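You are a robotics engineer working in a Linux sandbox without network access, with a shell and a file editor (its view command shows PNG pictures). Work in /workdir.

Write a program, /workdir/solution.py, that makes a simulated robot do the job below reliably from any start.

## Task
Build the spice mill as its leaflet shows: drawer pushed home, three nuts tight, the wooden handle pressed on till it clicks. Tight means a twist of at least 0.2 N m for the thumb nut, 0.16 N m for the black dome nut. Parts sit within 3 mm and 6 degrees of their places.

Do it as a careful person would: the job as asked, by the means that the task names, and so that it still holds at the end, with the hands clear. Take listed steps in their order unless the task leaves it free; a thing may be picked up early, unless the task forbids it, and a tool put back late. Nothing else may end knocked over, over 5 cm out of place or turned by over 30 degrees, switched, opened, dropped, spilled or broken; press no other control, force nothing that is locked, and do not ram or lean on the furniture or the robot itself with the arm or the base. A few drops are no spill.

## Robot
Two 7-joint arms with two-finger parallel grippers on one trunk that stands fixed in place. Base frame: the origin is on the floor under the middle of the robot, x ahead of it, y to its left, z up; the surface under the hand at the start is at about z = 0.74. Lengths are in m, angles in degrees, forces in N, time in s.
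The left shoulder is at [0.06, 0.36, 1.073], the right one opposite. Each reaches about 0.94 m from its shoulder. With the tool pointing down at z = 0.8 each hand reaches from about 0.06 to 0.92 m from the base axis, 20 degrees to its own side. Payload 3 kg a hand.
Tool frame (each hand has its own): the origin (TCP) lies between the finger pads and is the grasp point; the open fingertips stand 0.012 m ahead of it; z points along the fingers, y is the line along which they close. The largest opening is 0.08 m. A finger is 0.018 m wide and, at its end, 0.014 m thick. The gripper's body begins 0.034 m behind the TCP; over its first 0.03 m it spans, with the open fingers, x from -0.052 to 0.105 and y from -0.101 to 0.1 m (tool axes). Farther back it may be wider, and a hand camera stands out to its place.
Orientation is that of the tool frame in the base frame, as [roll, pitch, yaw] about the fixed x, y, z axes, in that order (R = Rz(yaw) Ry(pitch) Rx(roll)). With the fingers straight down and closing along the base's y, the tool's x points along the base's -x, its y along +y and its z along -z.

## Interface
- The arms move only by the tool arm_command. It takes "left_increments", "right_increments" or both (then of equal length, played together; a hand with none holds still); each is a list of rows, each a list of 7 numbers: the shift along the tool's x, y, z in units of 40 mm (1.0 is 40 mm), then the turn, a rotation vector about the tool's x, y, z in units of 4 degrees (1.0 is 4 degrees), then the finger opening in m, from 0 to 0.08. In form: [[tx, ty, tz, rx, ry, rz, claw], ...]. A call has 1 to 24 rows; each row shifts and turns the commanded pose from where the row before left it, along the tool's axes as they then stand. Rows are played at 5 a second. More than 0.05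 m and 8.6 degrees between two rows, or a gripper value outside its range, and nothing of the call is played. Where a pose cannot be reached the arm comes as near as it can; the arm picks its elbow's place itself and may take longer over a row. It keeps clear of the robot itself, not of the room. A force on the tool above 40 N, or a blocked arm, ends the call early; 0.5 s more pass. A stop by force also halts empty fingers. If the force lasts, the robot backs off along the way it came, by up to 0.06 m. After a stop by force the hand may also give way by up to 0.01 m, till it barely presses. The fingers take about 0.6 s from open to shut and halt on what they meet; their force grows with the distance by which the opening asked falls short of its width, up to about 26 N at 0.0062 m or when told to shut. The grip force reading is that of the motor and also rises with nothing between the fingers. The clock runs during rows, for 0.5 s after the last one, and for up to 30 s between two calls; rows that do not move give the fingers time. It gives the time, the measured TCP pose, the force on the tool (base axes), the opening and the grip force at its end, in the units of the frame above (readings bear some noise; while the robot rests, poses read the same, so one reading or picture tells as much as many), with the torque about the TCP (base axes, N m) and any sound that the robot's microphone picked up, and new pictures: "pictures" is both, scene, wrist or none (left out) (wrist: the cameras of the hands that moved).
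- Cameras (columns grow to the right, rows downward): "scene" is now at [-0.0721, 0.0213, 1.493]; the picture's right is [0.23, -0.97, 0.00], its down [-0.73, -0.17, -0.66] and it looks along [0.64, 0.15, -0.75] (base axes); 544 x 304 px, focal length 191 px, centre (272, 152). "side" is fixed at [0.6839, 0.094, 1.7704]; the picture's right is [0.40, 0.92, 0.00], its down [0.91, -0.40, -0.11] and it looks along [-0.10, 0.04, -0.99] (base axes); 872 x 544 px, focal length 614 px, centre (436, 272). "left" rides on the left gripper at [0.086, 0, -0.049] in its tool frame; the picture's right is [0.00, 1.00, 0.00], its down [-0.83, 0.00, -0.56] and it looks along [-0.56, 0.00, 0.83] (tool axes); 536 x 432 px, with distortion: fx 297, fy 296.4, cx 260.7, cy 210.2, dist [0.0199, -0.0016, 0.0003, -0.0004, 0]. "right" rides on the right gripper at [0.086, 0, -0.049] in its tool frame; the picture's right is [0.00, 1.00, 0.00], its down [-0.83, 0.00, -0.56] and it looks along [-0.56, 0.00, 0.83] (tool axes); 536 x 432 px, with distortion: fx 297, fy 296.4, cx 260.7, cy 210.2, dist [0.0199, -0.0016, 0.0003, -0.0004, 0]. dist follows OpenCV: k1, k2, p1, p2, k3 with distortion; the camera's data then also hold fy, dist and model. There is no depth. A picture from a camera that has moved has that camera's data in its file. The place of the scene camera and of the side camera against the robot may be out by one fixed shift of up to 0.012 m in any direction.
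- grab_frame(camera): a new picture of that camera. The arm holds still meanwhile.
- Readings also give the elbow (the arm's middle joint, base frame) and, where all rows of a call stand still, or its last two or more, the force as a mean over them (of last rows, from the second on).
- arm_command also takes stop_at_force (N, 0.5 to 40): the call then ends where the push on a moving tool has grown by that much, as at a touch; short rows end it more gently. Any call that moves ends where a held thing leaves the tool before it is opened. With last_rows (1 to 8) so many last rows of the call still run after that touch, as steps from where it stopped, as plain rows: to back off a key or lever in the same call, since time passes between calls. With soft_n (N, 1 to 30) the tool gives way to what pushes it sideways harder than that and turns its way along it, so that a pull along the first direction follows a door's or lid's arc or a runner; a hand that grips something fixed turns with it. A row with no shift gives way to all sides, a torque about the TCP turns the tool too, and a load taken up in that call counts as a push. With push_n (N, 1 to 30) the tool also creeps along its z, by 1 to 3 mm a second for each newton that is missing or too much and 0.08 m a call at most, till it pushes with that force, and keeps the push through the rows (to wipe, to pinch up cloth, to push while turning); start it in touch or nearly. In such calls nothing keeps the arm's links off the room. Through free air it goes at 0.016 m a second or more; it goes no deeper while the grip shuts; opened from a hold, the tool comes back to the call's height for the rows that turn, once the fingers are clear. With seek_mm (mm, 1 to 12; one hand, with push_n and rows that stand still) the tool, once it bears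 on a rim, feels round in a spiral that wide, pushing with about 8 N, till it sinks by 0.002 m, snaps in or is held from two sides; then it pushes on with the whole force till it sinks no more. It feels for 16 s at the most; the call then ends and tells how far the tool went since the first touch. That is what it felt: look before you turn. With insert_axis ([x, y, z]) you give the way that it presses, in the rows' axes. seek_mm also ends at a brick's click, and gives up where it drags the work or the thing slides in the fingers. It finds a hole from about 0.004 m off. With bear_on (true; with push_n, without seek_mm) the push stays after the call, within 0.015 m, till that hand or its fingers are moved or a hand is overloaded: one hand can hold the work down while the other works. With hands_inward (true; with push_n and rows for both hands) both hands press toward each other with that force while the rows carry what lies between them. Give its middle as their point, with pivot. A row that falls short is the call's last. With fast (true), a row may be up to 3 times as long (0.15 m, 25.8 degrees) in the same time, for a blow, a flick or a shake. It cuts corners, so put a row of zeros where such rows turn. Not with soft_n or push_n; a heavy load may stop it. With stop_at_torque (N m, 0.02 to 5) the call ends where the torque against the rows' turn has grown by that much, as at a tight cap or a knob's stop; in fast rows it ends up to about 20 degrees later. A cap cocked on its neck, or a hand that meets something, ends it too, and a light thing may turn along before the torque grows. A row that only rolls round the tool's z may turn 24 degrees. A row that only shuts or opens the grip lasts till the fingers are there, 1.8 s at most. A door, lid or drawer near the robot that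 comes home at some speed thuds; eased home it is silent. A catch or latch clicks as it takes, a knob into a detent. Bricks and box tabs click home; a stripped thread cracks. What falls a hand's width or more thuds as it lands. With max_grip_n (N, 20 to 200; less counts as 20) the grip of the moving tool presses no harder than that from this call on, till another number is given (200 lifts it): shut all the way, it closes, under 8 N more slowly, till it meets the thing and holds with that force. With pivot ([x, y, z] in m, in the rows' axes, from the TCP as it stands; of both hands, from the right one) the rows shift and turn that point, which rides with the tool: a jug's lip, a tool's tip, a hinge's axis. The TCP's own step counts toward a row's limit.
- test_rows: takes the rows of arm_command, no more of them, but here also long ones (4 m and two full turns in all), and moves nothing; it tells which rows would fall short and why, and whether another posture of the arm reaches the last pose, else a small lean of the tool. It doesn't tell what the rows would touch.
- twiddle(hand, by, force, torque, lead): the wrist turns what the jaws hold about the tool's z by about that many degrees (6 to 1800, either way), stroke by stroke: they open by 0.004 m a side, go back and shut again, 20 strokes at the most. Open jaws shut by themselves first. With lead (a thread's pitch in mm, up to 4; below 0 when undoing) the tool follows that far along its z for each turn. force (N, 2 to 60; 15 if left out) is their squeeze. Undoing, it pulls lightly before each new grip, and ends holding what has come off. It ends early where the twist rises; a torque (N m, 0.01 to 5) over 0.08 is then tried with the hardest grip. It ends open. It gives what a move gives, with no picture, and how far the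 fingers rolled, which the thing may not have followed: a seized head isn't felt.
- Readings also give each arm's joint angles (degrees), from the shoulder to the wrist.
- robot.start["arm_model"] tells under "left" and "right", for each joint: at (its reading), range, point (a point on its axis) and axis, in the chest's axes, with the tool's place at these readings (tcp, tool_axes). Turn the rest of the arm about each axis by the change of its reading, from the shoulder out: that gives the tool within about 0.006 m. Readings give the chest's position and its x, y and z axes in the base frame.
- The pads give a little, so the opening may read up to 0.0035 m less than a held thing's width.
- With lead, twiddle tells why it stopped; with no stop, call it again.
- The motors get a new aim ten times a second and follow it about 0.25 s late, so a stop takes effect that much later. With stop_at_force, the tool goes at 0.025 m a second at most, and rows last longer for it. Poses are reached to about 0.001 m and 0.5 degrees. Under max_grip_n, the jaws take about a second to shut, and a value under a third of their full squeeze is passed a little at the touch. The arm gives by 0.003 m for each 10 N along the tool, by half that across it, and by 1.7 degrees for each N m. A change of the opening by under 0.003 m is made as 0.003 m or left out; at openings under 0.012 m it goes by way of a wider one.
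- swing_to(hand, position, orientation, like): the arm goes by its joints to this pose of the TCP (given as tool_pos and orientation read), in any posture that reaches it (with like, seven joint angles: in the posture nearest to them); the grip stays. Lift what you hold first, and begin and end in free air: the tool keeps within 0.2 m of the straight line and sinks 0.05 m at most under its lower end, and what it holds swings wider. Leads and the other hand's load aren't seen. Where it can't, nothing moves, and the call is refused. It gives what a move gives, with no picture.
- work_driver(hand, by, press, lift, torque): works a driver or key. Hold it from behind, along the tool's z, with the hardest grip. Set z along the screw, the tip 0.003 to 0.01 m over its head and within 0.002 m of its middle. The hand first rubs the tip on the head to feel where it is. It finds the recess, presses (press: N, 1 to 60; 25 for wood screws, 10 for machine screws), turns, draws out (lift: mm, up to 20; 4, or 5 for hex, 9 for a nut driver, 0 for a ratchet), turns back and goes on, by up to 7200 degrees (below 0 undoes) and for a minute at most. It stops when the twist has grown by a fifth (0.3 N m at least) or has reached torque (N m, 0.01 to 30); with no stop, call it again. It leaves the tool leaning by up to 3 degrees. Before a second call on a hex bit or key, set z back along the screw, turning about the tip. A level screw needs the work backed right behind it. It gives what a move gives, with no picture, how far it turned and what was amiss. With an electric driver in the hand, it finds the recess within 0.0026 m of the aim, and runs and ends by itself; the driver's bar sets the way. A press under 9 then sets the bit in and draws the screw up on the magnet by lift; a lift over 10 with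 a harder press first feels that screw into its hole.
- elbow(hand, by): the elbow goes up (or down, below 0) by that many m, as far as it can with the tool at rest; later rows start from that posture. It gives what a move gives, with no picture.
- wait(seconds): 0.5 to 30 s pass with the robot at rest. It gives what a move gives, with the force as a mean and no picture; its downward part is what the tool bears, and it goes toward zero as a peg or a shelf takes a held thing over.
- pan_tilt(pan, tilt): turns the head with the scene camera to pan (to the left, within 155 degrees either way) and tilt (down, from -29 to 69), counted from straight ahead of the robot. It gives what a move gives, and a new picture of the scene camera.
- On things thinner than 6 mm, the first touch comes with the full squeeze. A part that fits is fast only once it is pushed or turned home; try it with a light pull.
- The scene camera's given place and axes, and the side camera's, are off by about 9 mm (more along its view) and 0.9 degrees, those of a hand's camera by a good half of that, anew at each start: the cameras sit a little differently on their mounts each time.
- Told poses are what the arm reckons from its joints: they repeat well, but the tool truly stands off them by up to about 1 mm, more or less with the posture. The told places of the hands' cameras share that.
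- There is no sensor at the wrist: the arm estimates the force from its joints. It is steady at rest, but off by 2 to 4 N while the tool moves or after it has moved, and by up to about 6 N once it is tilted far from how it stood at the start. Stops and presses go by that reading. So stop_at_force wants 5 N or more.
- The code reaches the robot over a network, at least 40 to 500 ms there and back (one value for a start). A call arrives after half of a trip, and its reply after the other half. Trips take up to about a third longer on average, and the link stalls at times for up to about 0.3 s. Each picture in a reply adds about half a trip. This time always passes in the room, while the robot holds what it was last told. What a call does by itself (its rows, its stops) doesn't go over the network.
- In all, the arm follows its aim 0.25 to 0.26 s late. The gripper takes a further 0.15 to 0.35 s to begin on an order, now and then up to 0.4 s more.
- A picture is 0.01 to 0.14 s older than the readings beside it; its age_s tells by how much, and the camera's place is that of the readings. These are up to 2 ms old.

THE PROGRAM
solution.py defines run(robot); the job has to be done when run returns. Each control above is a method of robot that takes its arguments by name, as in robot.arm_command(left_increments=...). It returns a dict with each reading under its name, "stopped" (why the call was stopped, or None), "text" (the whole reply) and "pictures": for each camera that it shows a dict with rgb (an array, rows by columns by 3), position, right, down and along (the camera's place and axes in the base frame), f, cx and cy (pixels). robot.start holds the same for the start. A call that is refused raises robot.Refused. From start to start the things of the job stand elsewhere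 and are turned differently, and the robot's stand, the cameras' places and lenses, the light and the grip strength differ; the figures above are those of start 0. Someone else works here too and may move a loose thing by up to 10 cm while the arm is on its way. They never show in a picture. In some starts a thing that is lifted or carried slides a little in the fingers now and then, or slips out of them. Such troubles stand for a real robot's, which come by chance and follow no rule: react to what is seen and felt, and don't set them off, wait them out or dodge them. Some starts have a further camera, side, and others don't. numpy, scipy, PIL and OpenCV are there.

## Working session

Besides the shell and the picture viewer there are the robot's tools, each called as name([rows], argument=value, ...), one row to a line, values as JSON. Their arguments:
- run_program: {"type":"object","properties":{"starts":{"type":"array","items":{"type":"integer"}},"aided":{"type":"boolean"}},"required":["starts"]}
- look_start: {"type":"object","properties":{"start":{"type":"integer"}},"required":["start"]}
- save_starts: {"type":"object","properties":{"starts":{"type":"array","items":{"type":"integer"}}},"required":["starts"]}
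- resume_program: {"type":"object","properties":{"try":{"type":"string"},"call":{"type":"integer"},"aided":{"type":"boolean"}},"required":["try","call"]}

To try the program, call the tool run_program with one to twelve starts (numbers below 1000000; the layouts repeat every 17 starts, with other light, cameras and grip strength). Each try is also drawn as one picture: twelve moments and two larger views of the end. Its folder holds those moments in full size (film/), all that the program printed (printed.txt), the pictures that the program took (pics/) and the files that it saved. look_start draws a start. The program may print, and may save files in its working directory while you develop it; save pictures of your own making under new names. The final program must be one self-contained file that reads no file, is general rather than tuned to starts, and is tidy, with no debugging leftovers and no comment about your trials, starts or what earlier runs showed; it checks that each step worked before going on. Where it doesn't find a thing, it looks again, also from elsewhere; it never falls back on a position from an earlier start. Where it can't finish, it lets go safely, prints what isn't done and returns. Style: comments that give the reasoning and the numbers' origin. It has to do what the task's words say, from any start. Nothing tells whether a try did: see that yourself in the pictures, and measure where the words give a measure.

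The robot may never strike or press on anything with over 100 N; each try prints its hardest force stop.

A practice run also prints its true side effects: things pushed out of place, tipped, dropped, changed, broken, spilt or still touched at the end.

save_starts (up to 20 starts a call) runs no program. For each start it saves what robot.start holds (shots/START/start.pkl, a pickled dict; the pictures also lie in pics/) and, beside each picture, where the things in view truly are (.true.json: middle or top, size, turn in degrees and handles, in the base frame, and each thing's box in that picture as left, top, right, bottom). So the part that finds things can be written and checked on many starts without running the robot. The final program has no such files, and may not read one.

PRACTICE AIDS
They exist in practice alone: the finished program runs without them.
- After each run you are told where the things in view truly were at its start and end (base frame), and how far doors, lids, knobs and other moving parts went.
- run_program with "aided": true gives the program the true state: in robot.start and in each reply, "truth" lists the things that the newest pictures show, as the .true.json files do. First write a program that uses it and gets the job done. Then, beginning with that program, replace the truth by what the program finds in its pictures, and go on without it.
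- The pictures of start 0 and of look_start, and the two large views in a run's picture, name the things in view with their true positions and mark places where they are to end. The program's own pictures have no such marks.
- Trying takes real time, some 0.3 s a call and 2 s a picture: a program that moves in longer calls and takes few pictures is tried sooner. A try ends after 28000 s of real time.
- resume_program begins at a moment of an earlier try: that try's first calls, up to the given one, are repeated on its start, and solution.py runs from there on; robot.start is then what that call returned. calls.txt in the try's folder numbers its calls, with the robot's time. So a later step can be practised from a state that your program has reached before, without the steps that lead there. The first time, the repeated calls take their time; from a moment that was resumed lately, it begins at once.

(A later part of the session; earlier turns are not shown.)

View /workdir/pics/w1.png

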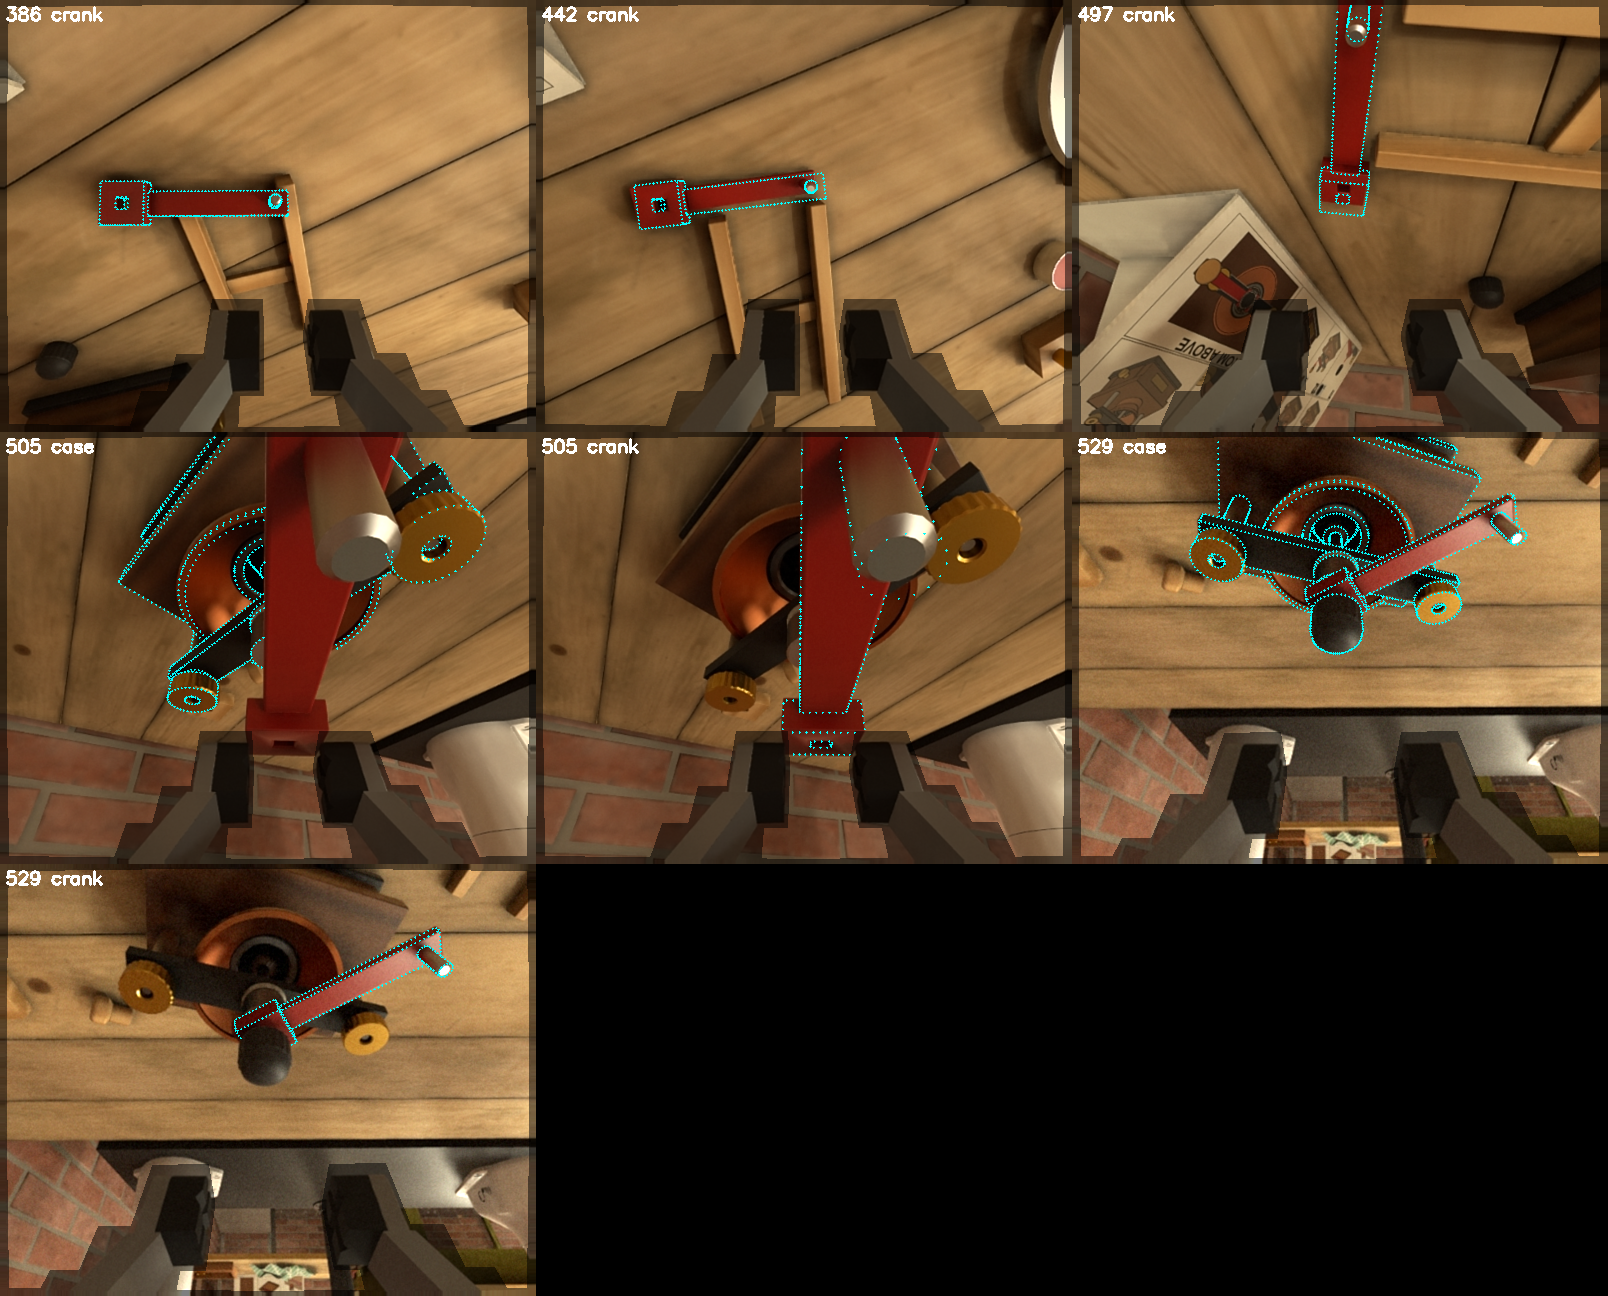

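```bash
cd /workdir && wc -l src/* && cat dev/mk2.sh && cat dev/h2.py
```

```text
    28 src/a_head.py
    96 src/b_geom.py
   167 src/c_shape.py
   141 src/d_parts.py
   156 src/e_view.py
   147 src/e_wfit.py
   135 src/e_xfind.py
   206 src/f_arm.py
   146 src/g_room.py
   217 src/h_plan.py
   228 src/i_job.py
   279 src/j_build.py
  1946 total
#!/bin/sh
cd /workdir; for f in src/*.py; do cat $f; echo; echo; done > solution.py; for f in "$@"; do cat dev/$f >> solution.py; done


# ---- dev harness: logs belief against truth
import pickle, time, traceback, builtins
LOG = open('log.txt', 'w')
def L(*a): builtins.print(*a, file=LOG, flush=True)
def print(*a): L('PRINT', *a); builtins.print(*a)
NM={'case':'mill case','drawer':'mill drawer','ring':'grinding ring','spindle':'mill spindle','hopper':'copper hopper','bar':'bridge bar','washer':'nylon washer','collar':'steel collar','crank':'red crank','nut':'thumb nut','dome':'black dome nut','handle':'wooden crank handle','rest':'mill parts rest','holder':'spindle holder'}
class Spy:
    def __init__(s, r): s.r=r; s.start=r.start; s.Refused=r.Refused; s.n=N0; s.pics={}; s.truth=[]; s.last=r.start
    def __getattr__(s, k):
        def f(**kw):
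            try: R=getattr(s.r,k)(**kw)
            except s.Refused as e: L('REFUSED',k,e); raise
            s.n+=1
            if R.get('truth'): s.truth=R['truth']
            if k!='grab_frame': s.last=R
            else: s.pics[kw['camera']]=s.pics.get(kw['camera'],0)+1
            h=kw.get('hand') or ('left' if 'left_increments' in kw else 'right')
            st=R.get('stopped')
            if k=='twiddle' or (st and 'force on the tool changed' not in st) or R.get('heard') or 'push_n' in kw:
                L(f'    #{s.n}',k,h,R.get(h+'_contact_force'),st and st[:110],R.get('heard') or '',R.get('fingers rolled',''))
            return R
        return f
def vs(spy, t, frame=None):
    c=[x for x in spy.truth if x['name']==NM[t.name]]
    if not c: return 'no truth'
    x=min(c,key=lambda x:norm(np.array(x['centre'])-t.middle)); d=(t.middle-x['centre'])*1e3
    out=f"err {d.round(1).tolist()}"
    if t.kind.period: out+=f" yaw {wrap(yaw_of(t.pose)-x['yaw'],t.kind.period):.1f}"
    return out+f" tilt {tilt_of(t.pose):.0f}/{x['tilt']}"
def wrapm(cls, name, after):
    old=getattr(cls,name)
    def f(self,*a,**k):
        r=old(self,*a,**k); after(self,r,*a,**k); return r
    setattr(cls,name,f)
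ATTEMPTS=4; SPY=None; N0=0; STATE=None; VIEWS=[]
def m_after(self,r,things,views,*a,**k):
    if len(views)>1 and r and things[0].name!='case': return
    e=[evidence(things,views,self.others(*things),t) for t in(1,0)]
    L(f'   #{SPY.n} measure {things[0].name}x{len(things)} {len(views)}v edge {e[0]:.2f} col {e[1]/(e[0]+1e-9):.2f} {"ok" if r else "NO"}',vs(SPY,things[0]))
wrapm(Builder,'measure',m_after)
def yaws():
    t={x['name']:x['yaw'] for x in SPY.truth}; d,s,c,m=(t.get(n,np.nan) for n in('black dome nut','mill spindle','red crank','mill case'))
    return f'd-s {wrap(d-s):.0f} s-c {wrap(s-c,90):.0f} c-m {wrap(c-m):.0f}'
wrapm(Builder,'see_crank',lambda s,r,*a: L('   crank',round(s.crank_heading,1),yaws()))
wrapm(Builder,'inspect',lambda s,r,arm,step: L('   inspect',step.kind.name,r.round(1).tolist()))
wrapm(Builder,'survey',lambda s,r: L(f'  #{SPY.n} survey missing',[k.name for k in KINDS.values() if sum(t.kind is k for t in s.others())<k.count],s.case[:2,3].round(3),round(yaw_of(s.case))))
wrapm(Builder,'take',lambda s,r,part,grasp,way: L(f'  #{SPY.n} took {part.name} {r.side} lean {tilt_of(r.tool@DOWN):.0f} width {r.opening*1e3:.1f} cost {way.cost:.1f}'))
wrapm(Builder,'set_down',lambda s,r,*a: L(f'  #{SPY.n} set down'))
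wrapm(Builder,'case_move',lambda s,r: L('  case move',r and (r[2][-1][:2,3].round(3),round(yaw_of(r[2][-1])),r[1].arm.side)))
wrapm(Arm,'feel',lambda s,r,*a,**k: r>.0005 and L(f'    #{SPY.n} feel short {r*1e3:.1f}'))
_fit=fit
def fit(things,views,doubt,others=(),frame=None):
    T=things[0].pose; _fit(things,views,doubt,others,frame)
    if len(views)==1:
        VIEWS.append((SPY.n,views[0].arm.side,views[0].pose,[(t.name,t.pose) for t in things],T,dict(opening=views[0].arm.opening,others=[(t.name,t.pose) for t in others])))
        if frame is not None and any(a.load is things[0] for a in B.arms):
            D=inv(frame)@things[0].pose@inv(T)@frame; L(f'   #{SPY.n} in hand',(D[:3,3]*1e3).round(1).tolist(),np.degrees(rotvec(D)).round(1).tolist(),f'ev {evidence(things,views,others):.2f}',vs(SPY,things[0]))
def keep(self,step):
    st=dict(n=SPY.n,things=[(t.name,t.pose) for t in self.things],mill=[(t.name,t.pose) for t in self.mill],table=self.table,scenery=self.scenery,
            arms=[(a.mount,a.cast,a.cameras,a.claw,a.shoulder) for a in self.arms],step=STEPS.index(step))
    pickle.dump(st,open(f'state{st["step"]}.pkl','wb'))
_build=Builder.build
def build(self,step):
    L(f'== #{SPY.n} t={SPY.last["t"]:.0f}',step.kind.name)
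    if not self.failures: keep(self,step)
    return _build(self,step)
Builder.build=build
_rows=Arm.rows
def rows(self,poses,**k):
    r=_rows(self,poses,**k)
    if len(poses) in(6,8) and self.claw==0 and not self.load and not k and len(B.mill)==12: L(f'    #{SPY.n} wrench',round(B.mill[-1].turned),np.dot(self.reading.get(B.other_arm(self).side+'_mean force',[0,0,0]),B.fitted('crank').pose[:3,1]*.0835).round(2),self.joints.round().astype(int).tolist())
    return r
Arm.rows=rows
wrapm(Builder,'move_case',lambda s,r,*a: L('  case moved',s.case[:2,3].round(3),round(yaw_of(s.case),1)))
def run(robot):
    global SPY,B
    SPY=Spy(robot); B=Builder(SPY); left=list(STEPS); t0=time.process_time()
    try:
        if STATE:
            B.things,B.mill=([Thing(KINDS[n],T) for n,T in STATE[k]] for k in('things','mill')); B.table,B.scenery=STATE['table'],STATE['scenery']
            for a,x in zip(B.arms,STATE['arms']): a.mount,a.cast,a.cameras,a.claw,a.shoulder=x
            left=left[STATE['step']:]
        while left and B.persist(left[0]): left.pop(0)
        B.rest()
        print("Not done: " + ", ".join(step.kind.name for step in left) if left else "The mill is built.", f'{SPY.n} calls, t={SPY.last["t"]:.0f}, cpu {time.process_time()-t0:.0f}')
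    except Exception: print(traceback.format_exc()[-900:])
    pickle.dump(VIEWS,open('views.pkl','wb'))
```

```bash
cd /workdir && cat src/a_head.py src/b_geom.py src/c_shape.py src/d_parts.py
```

```text
"""Builds the spice mill in the twelve steps of its leaflet.

The hand cameras survey the table, which calibrates them, shows the parts and
gives a map of all else that stands there.  Each part is then looked at from
close by, gripped, measured in the fingers, lowered onto the mill by feel and
looked at again.  A step that fails is begun anew from a fresh look.
"""
from functools import cached_property, lru_cache, wraps
from itertools import product

import cv2
import numpy as np
from numpy.linalg import inv, norm
from scipy.optimize import least_squares
from scipy.spatial.transform import Rotation

MM = 0.001
TABLE = 0.74   # as the task gives it; the survey measures it anew


class Trouble(Exception):
    """A step went otherwise than planned."""


class Refusal(Trouble):
    """The robot would not make a move."""


# ---------------------------------------------------------------------------
# Poses are 4 x 4 matrices; lengths are in m and angles in degrees.
# ---------------------------------------------------------------------------

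def turn(axis, angle):
    """Rotation about the axis 0, 1 or 2; an array of angles gives a stack."""
    a = np.radians(angle)
    i, j = (axis + 1) % 3, (axis + 2) % 3
    T = np.tile(np.eye(4), np.shape(a) + (1, 1))
    T[..., i, i] = T[..., j, j] = np.cos(a)
    T[..., j, i] = np.sin(a)
    T[..., i, j] = -np.sin(a)
    return T


def rx(angle):
    return turn(0, angle)


def ry(angle):
    return turn(1, angle)


def rz(angle):
    return turn(2, angle)


def shift(x=0.0, y=0.0, z=0.0):
    T = np.eye(4)
    T[:3, 3] = x, y, z
    return T


def mm(x=0.0, y=0.0, z=0.0):
    return shift(x * MM, y * MM, z * MM)


def pose(position, rotation):
    T = shift(*position)
    T[:3, :3] = rotation
    return T


def twist(v):
    """The pose of a shift v[:3] with a rotation vector v[3:] (radians)."""
    T = np.tile(np.eye(4), v.shape[:-1] + (1, 1))
    T[..., :3, :3], T[..., :3, 3] = Rotation.from_rotvec(v[..., 3:]).as_matrix(), v[..., :3]
    return T


def apply(T, points):
    return points @ np.swapaxes(T[..., :3, :3], -1, -2) + T[..., None, :3, 3]


def rotvec(T):
    return Rotation.from_matrix(T[:3, :3]).as_rotvec()


def angle_of(T):
    return np.degrees(norm(rotvec(T)))


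def yaw_of(T):
    return np.degrees(np.arctan2(T[1, 0], T[0, 0]))


def tilt_of(T):
    return np.degrees(np.arccos(np.clip(T[2, 2], -1, 1)))


def apart(A, B):
    return norm(A[:3, 3] - B[:3, 3])


def wrap(angle, period=360):
    return (angle + period / 2) % period - period / 2


def unit(v):
    return v / np.maximum(norm(v, axis=-1, keepdims=True), 1e-12)


def between(A, B, share):
    """The pose part of the way from A to B, straight and turning evenly."""
    T = A @ twist(np.r_[0, 0, 0, share * rotvec(inv(A) @ B)])
    T[:3, 3] = A[:3, 3] + share * (B[:3, 3] - A[:3, 3])
    return T


def steps_to(A, B, step):
    """Poses after A up to B, at most `step` and 5 degrees apart."""
    count = 1 + int(max(apart(A, B) / step, angle_of(inv(A) @ B) / 5))
    return [between(A, B, (k + 1) / count) for k in range(count)]


DOWN = ry(180)   # fingers down, closing along y, camera on the robot's side
# ---------------------------------------------------------------------------
# Shapes.  They are written in mm and serve both for finding a thing in a
# picture (edges, colours) and for keeping clear of it (distances).
# ---------------------------------------------------------------------------

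def spread(a, b, step):
    """Evenly spaced points along the line from a to b."""
    n = max(1, int(round(norm(np.subtract(b, a)) / step)))
    return a + np.multiply.outer((np.arange(n) + 0.5) / n, np.subtract(b, a))


# Mean and spread of each material's log brightness, log red to green and log
# blue to green, all against the table's, as the hand cameras show them.
COLOURS = {
    "wood": ((-0.1, 0.06, -0.1), (0.45, 0.035, 0.06)),
    "walnut": ((-0.75, 0.1, 0.03), (0.3, 0.05, 0.1)),
    "black": ((-1.05, -0.22, 0.36), (0.4, 0.07, 0.11)),
    "iron": ((-0.85, -0.14, 0.22), (0.5, 0.06, 0.11)),
    "steel": ((-0.3, -0.07, 0.19), (0.4, 0.06, 0.08)),
    "brass": ((-0.75, 0.12, -0.68), (0.5, 0.09, 0.28)),
    "copper": ((-1.0, 0.45, -0.33), (0.6, 0.18, 0.2)),
    "red": ((-0.8, 0.85, 0.16), (0.4, 0.28, 0.14)),
    "white": ((0.45, -0.08, 0.12), (0.2, 0.04, 0.06)),
}
BARE = (-0.2, 0, 0), (0.5, 0.025, 0.045)   # the same for the table itself


class Box:
    def __init__(self, x, y, z, colour="black"):
        self.low, self.high = np.array([x, y, z], float).T * MM
        self.colour = colour

    def distance(self, p):
        d = np.maximum(self.low - p, p - self.high)
        return norm(np.maximum(d, 0), axis=-1) + np.minimum(d.max(-1), 0)

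    def edges(self, step):
        """Rows of a point and the edge's direction there."""
        rows = []
        for axis in range(3):
            for side in product((False, True), repeat=2):
                a = np.where(np.insert(side, axis, False), self.high, self.low)
                b = np.where(np.insert(side, axis, True), self.high, self.low)
                rows += [np.r_[p, unit(b - a)] for p in spread(a, b, step)]
        return np.array(rows)

    def skin(self, step):
        """Rows of a point and the outward normal."""
        rows = []
        for axis, out in product(range(3), (-1, 1)):
            ticks = [spread([a], [b], step)[:, 0] for a, b in zip(self.low, self.high)]
            ticks[axis] = [self.high[axis] if out > 0 else self.low[axis]]
            rows += [np.r_[p, out * np.eye(3)[axis]] for p in product(*ticks)]
        return np.array(rows)


class Lathe:
    """A closed (radius, height) outline, counter-clockwise, turned about z."""

    def __init__(self, outline, colour=None, at=np.eye(4)):
        self.corners = np.array(outline, float) * MM
        self.sides = np.roll(self.corners, -1, 0) - self.corners
        self.normals = unit(np.c_[self.sides[:, 1], np.zeros(len(outline)), -self.sides[:, 0]])
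        self.sharp = (self.normals * np.roll(self.normals, 1, 0)).sum(1) < np.cos(np.radians(34))
        self.colour, self.at = colour, at
        r, z = self.corners[:, 0].max(), self.corners[:, 1]
        hull = apply(at, np.array(list(product((-r, r), (-r, r), (z.min(), z.max())))))
        self.low, self.high = hull.min(0), hull.max(0)

    def distance(self, p):
        p = (p - self.at[:3, 3]) @ self.at[:3, :3]
        r, z = np.hypot(p[..., 0], p[..., 1]), p[..., 2]
        nearest, inside = np.full(r.shape, np.inf), np.zeros(r.shape, bool)
        for (r0, z0), (dr, dz) in zip(self.corners, self.sides):
            if r0 == 0 and dr == 0:
                continue
            t = np.clip(((r - r0) * dr + (z - z0) * dz) / (dr * dr + dz * dz), 0, 1)
            nearest = np.minimum(nearest, np.hypot(r - r0 - t * dr, z - z0 - t * dz))
            if dz:
                inside ^= ((z > z0) != (z > z0 + dz)) & (r < r0 + (z - z0) * dr / dz)
        return np.where(inside, -nearest, nearest)

    def ring(self, r, z, direction, count):
        R = (self.at @ rz((np.arange(count) + 0.5) * 360 / count))[:, :3]
        return np.c_[R @ [r, 0, z, 1], R @ np.r_[direction, 0]]

    def edges(self, step):
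        return np.vstack([self.ring(r, z, [0, 1, 0], max(16, int(2 * np.pi * r / step)))
                          for r, z in self.corners[self.sharp] if r > 0])

    def bands(self, step):
        """Radius, height and outward normal along the outline."""
        return [(r, z, normal) for corner, side, normal in zip(self.corners, self.sides, self.normals)
                for r, z in spread(corner, corner + side, step) if r > 0]

    def skin(self, step):
        return np.vstack([self.ring(r, z, normal, max(4, int(2 * np.pi * r / step))) for r, z, normal in self.bands(step)])

    def curved(self, step):
        """The skin every 6 degrees, both round the axis and across the soft corners."""
        soft = [(*self.corners[k], unit(normal)) for k in np.flatnonzero(~self.sharp)
                for normal in spread(self.normals[k - 1], self.normals[k], np.radians(6))]
        return np.vstack([self.ring(r, z, normal, 60) for r, z, normal in self.bands(step) + soft if abs(normal[2]) < 0.99])


def rod(radius, z0, z1, colour=None, at=np.eye(4)):
    return Lathe([(0, z0), (radius, z0), (radius, z1), (0, z1)], colour, at)


def tube(bore, radius, z0, z1, colour):
    return Lathe([(bore, z0), (radius, z0), (radius, z1), (bore, z1)], colour)


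class Shape:
    """Solids less cuts, with sample points on the edges and on the skin."""

    def __init__(self, solids, cuts=(), step=2):
        self.solids, self.cuts, self.step = solids, cuts, step * MM
        self.matt = [s for s in solids if s.colour]   # a mirror has no colour, and its edges do not show
        self.low = np.min([s.low for s in solids], 0)
        self.high = np.max([s.high for s in solids], 0)
        self.middle, self.radius = (self.low + self.high) / 2, norm(self.high - self.low) / 2

    def distance(self, p, within=0.03):
        """Signed distance of points; all that is farther reads as `within`."""
        d = np.full(p.shape[:-1], within)
        for solid in self.solids:
            near = ((p > solid.low - within) & (p < solid.high + within)).all(-1)
            if near.any():
                d[near] = np.minimum(d[near], solid.distance(p[near]))
        for cut in self.cuts:
            near = ((p > cut.low) & (p < cut.high)).all(-1)
            if near.any():
                d[near] = np.maximum(d[near], -cut.distance(p[near]))
        return d

    @cached_property
    def edges(self):
        """Of the eight points round a real edge, an odd number of pairs is solid."""
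        rows = np.vstack([s.edges(self.step) for s in [*self.matt, *self.cuts]])
        u = unit(np.cross(rows[:, 3:], [0.31, 0.53, 0.79]))
        v = np.cross(rows[:, 3:], u)
        a = np.radians(np.arange(0, 360, 7.5))[:, None, None]
        solid = (self.distance(rows[:, :3] + 0.2 * MM * (np.cos(a) * u + np.sin(a) * v), MM) < 0).mean(0)
        return rows[(solid > 0.05) & (solid < 0.95) & (np.abs(solid - 0.5) > 0.06)]

    def exposed(self, rows):
        out = 0.2 * MM * rows[:, 3:6]
        return (self.distance(rows[:, :3] + out, MM) > 0) & (self.distance(rows[:, :3] - out, MM) < 0)

    @cached_property
    def curved(self):
        """Points and normals all round the curved faces, for their outlines."""
        rows = np.vstack([s.curved(self.step) for s in self.matt if isinstance(s, Lathe)] + [np.zeros((0, 6))])
        return rows[self.exposed(rows)]

    @cached_property
    def skin(self):
        """Rows of a point, its normal and the number of its colour."""
        rows = np.vstack([np.insert(s.skin(2 * self.step), 6, [*COLOURS, None].index(s.colour), 1) for s in self.solids])
        return rows[self.exposed(rows)]

    @cached_property
    def dust(self):
        """Points that lie thick enough on the solids to leave no cell of a map out."""
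        rows = np.vstack([s.skin(1.3 * MM) for s in self.solids])
        return np.vstack([rows[self.distance(rows[:, :3], MM) < 0.1 * MM, :3], self.edges[:, :3]])
# ---------------------------------------------------------------------------
# The kit.  Sizes were measured in close pictures of the parts.  Each origin
# is the middle of the underside; the case's +x is its open end.
# ---------------------------------------------------------------------------

CASE = Shape([Box((-78, 78), (-55, 55), (0, 12), "black"), Box((-72, 72), (-47.5, 47.5), (12, 50), "walnut"),
              Box((-78, 78), (-55, 55), (50, 64), "walnut")]
             + [Lathe([(0, 64), (6, 64), (6, 105), (3, 105), (3, 124), (0, 124)], "steel", mm(x)) for x in (-64, 64)],
             [Box((-40, 90), (-28, 28), (12, 50)), rod(23.4, 56, 64), rod(4.3, 50, 56)], step=3)
DRAWER = Shape([Box((-63.5, 38), (-27.5, 27.5), (0, 35.5), "wood"), Box((38, 44.4), (-27.5, 27.5), (0, 35.5), "walnut"),
                Lathe([(0, 44.4), (4, 44.4), (4, 55.5), (8.5, 55.5), (8.5, 64.5), (0, 64.5)], "brass",
                      mm(z=17.7) @ ry(90))],
               [Box((-60, 34.5), (-24, 24), (3, 35.5))], step=3)
RING = Shape([tube(17.2, 22.7, 0, 21, "iron")])
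SPINDLE = Shape([Lathe([(0, 0), (4, 0), (4, 8), (15.6, 8), (8.2, 25), (0, 25)], "iron"), rod(4, 25, 82, "steel"),
                 Box((-3, 3), (-3, 3), (82, 91), "steel"), rod(3, 91, 103.5, "steel")])
HOPPER = Shape([Lathe([(23.5, 0), (29, 0), (29, 14), (46, 38), (46, 40), (43, 40), (22, 15), (22, 13)], "copper")], step=3)
BAR = Shape([Box((-76, 76), (-11, 11), (0, 8), "black")], [rod(4.6, 0, 8), rod(3.9, 0, 8, at=mm(-64)), rod(3.9, 0, 8, at=mm(64))])
NUT = Shape([Lathe([(4, 0), (7.3, 0), (7.3, 5.2), (12.9, 5.2), (12.9, 15), (4, 15)], "brass")])
WASHER = Shape([tube(5, 13, 0, 4, "white")])
COLLAR = Shape([tube(4.7, 12.3, 0, 15, None), tube(4.7, 12.3, 15, 15.5, "steel")])
CRANK = Shape([Box((-12, 12), (-12, 12), (0, 10), "red"), Box((12, 91), (-7, 7), (0, 4), "red"), rod(3, 4, 22, "steel", mm(83.5))],
              [Box((-3.4, 3.4), (-3.4, 3.4), (0, 10))])
DOME = Shape([Lathe([(3, 0), (12.7, 0), (12.7, 12), (11.5, 16.5), (9.5, 18.5), (6.5, 20.5), (3.5, 21.6), (0, 22), (0, 15), (3, 15)], "black")])
HANDLE = Shape([Lathe([(2.8, 0), (9, 0), (9, 18.5), (14, 22.65), (14, 31), (13.4, 33), (12.3, 34.5), (10.5, 35.5), (0, 36), (0, 20), (2.8, 20)], "wood")])
REST = Shape([Box((-35, -25), (-80, 80), (0, 14), "wood"), Box((25, 35), (-80, 80), (0, 14), "wood"), Box((-25, 25), (-7, 7), (0, 7), "wood")], step=3)
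HOLDER = Shape([Box((-25, 25), (-25, 25), (0, 18), "wood")], [rod(5, 0, 18)], step=3)


def lying(shape, height, roll=0.0, pitch=0.0):
    """The pose of a shape that is rolled and pitched, with its middle so many mm above the table."""
    return mm(z=height) @ ry(pitch) @ rx(roll) @ shift(*-shape.middle)


class Grasp:
    """The tool's pose in a part's frame, and the part's width there in mm.
    A grasp that is not `firm` serves only to move the part about on the table."""

    def __init__(self, pose, width, cost=0.0, firm=True):
        self.pose, self.width, self.cost, self.firm = pose, width * MM, cost, firm
        self.opening = self.width + 10 * MM


def fingertips(tip, lean=0, x=0, spin=0):
    """The tool with its fingertips' lowest corner `tip` mm up.  A positive lean lifts the camera."""
    a = np.radians(lean)
    return mm(x, 0, tip + 12 * np.cos(a) + 9 * abs(np.sin(a))) @ rz(spin) @ ry(lean) @ DOWN


def pinches(width, tip, leans=(0, 15, -15, 28, 40, 50), x=0, spins=(0,), cost=0, firm=True):
    return [Grasp(fingertips(tip, lean, x, spin), width, cost + (lean / 25) ** 2, firm) for lean in leans for spin in spins]


def pin_pinches():
    """The crank's pin between the fingertips, which may lean to either side of the crank by as much as it has rolled over."""
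    return [Grasp(mm(83.5, 0, 5 + 9 * abs(np.sin(np.radians(lean)))) @ rz(spin) @ ry(lean) @ DOWN @ mm(z=-12), 6, 3 + abs(lean) / 50, False)
            for lean in (0, 19, -19, 38, 52) for spin in (90, 270)]


class Kind:
    """`period` is the turn after which a part looks the same (0 if it is round), `rests` are the ways it may
    lie about, and `doubt` is how far it may be from the nearest of them, in mm and degrees.  A find
    needs the `least` evidence, which is about half of what such a part shows in a survey."""

    def __init__(self, name, shape, period, grasps=(), rests=(np.eye(4),), doubt=None, count=1, least=0.3):
        self.name, self.shape, self.period, self.count, self.least = name, shape, period, count, least
        self.grasps = sorted(grasps, key=lambda grasp: grasp.cost)
        self.rests = [shift(*-apply(rest, shape.middle[None])[0, :2]) @ rest for rest in rests]
        self.doubt = np.array(doubt or (2, 2, 0, 0, 0, 3 if period else 0), float)
        self.turns = rz(np.arange(0, 360, period or 15))


class Thing:
    def __init__(self, kind, pose):
        self.kind, self.name, self.shape, self.pose = kind, kind.name, kind.shape, pose
        self.turned = 0   # how far a nut has been screwed on

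    @property
    def middle(self):
        return apply(self.pose, self.shape.middle[None])[0]


# Fingers stay clear of what a part sinks into or is laid on, and the palm stays above the spindle's top.
HANDLE_LIES = lying(HANDLE, 12.7, 0, 77.55)
ON_RAILS = np.eye(4), mm(z=14)
KINDS = {kind.name: kind for kind in (
    Kind("case", CASE, 180, least=0.2),
    # The hopper is wider than the jaws, so it is pinched by its wall, which slopes by 36 degrees.
    Kind("hopper", HOPPER, 0, [Grasp(mm(0, -45, 40) @ rx(36) @ rz(spin) @ DOWN, 6.5) for spin in (0, 180)], least=0.2),
    Kind("drawer", DRAWER, 360, pinches(56, 15, (-20, -12), 34, (180,)) + pinches(56, 15, (30, 42), 34, cost=1)
         + pinches(56, 15, (0, 30), -5, (0, 180), 3) + pinches(10, 27.5, (0, 25), 39.5, (90, 270), 4, False), least=0.17),
    Kind("bar", BAR, 180, pinches(22, 1.2, (0, 15), 40, (180,)) + pinches(22, 1.2, (0, 15, 37), 40, cost=0.5), ON_RAILS),
    # A crank that has rolled over is held by its pin, or by the ends of its hub above the arm, and laid flat.
    Kind("crank", CRANK, 360, pinches(24, 2, spins=(0, 180)) + pinches(14, 1, (0, 25), 45, (0, 180), 3) + pin_pinches()
         + pinches(24, 5, (0, 20, -20, 37, -37), spins=(90, 270), cost=3, firm=False),
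         [lying(CRANK, *way) for way in ((11,), (26,), (21, 0, 11), (15, 38), (15, -38), (22, 38, -8), (22, -38, -8))],
         (2, 2, 3, 8, 6, 4), least=0.26),
    # At 37 degrees a corner of the fingertip is right under the grasp point.
    Kind("washer", WASHER, 0, pinches(25.5, 1, (0, 37)), ON_RAILS),
    Kind("ring", RING, 0, pinches(45.5, 10), least=0.26),
    Kind("nut", NUT, 0, pinches(26.6, 4.5), count=2),
    Kind("spindle", SPINDLE, 0, pinches(8, 63), least=0.17),
    Kind("dome", DOME, 0, pinches(25.4, 3)),
    Kind("collar", COLLAR, 0, pinches(24.6, 4), least=0.2),
    Kind("rest", REST, 180, least=0.2),
    Kind("holder", HOLDER, 90, least=0.2),
    # The handle lies on its head and the end of its stem, so the hand leans both there and on the mill.
    Kind("handle", HANDLE, 0, [Grasp(mm(z=27) @ ry(lean) @ DOWN @ mm(z=-2.5), 28, cost)
                               for lean, cost in ((-52, 0), (52, 0.5), (-66, 1), (66, 1.5), (-38, 1), (38, 1.5), (-78, 3), (78, 3), (-105, 4), (105, 4))]
         + [Grasp(inv(HANDLE_LIES) @ grasp.pose, 38, grasp.cost) for grasp in pinches(38, 2, (0, 25), 0, (90, 270), 6)],
         [HANDLE_LIES], (2, 2, 0, 0, 0, 8), least=0.24),
)}


class Step:
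    """A part's seat in the frame of what it goes `on`, the pose in which the hand lets go of it, and the way in mm
    back from there to where it is clear of the mill.  `slack` is its play when let go, in mm and degrees."""

    def __init__(self, name, seat, back, leave=np.eye(4), wiggle=(), slack=(0.5, 0.5, 2, 0, 0, 0), on="case"):
        self.kind, self.seat, self.leave = KINDS[name], seat, leave @ seat
        self.wiggle, self.slack, self.on = wiggle, slack, on
        self.back = np.array(back if np.ndim(back) else (0, 0, back)) * MM


# The leaflet's order.  Nuts slide on till 6 mm over their seats, where the thread begins.  The wiggles
# are turns to try: the bar has two studs to meet, and the crank's square hole has 17 degrees of play.
CRANK_SLACK = (0.5, 0.5, 1.5, 1, 4, 6)
STEPS = [
    Step("drawer", mm(30, 0, 12), (64, 0, 0), mm(48, 0, 1), slack=(3, 0.7, 0.5, 0, 0, 1)),
    Step("ring", mm(z=56), 8),
    Step("spindle", mm(z=51), 27, slack=(0.3, 0.3, 2, 1, 1, 0)),
    Step("hopper", mm(z=64), 92),
    Step("bar", mm(z=105), 51, wiggle=(1, -1, 2, -2)),
    Step("nut", mm(64, 0, 113), 6.4, mm(z=5.6)),
    Step("nut", mm(-64, 0, 113), 6.4, mm(z=5.6)),
    Step("washer", mm(z=113), 43),
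    Step("collar", mm(z=117), 39),
    Step("crank", mm(z=133), 23, wiggle=(13, 26, 39, -13, -26, -39, 45, 19, -19, 32, -32, 6, -6), slack=CRANK_SLACK),
    Step("dome", mm(z=143), 7, mm(z=6)),
    Step("handle", mm(83.5, 0, 4), 16, mm(z=2), slack=(0.7, 0.7, 4, 0, 0, 0), on="crank"),
]
```

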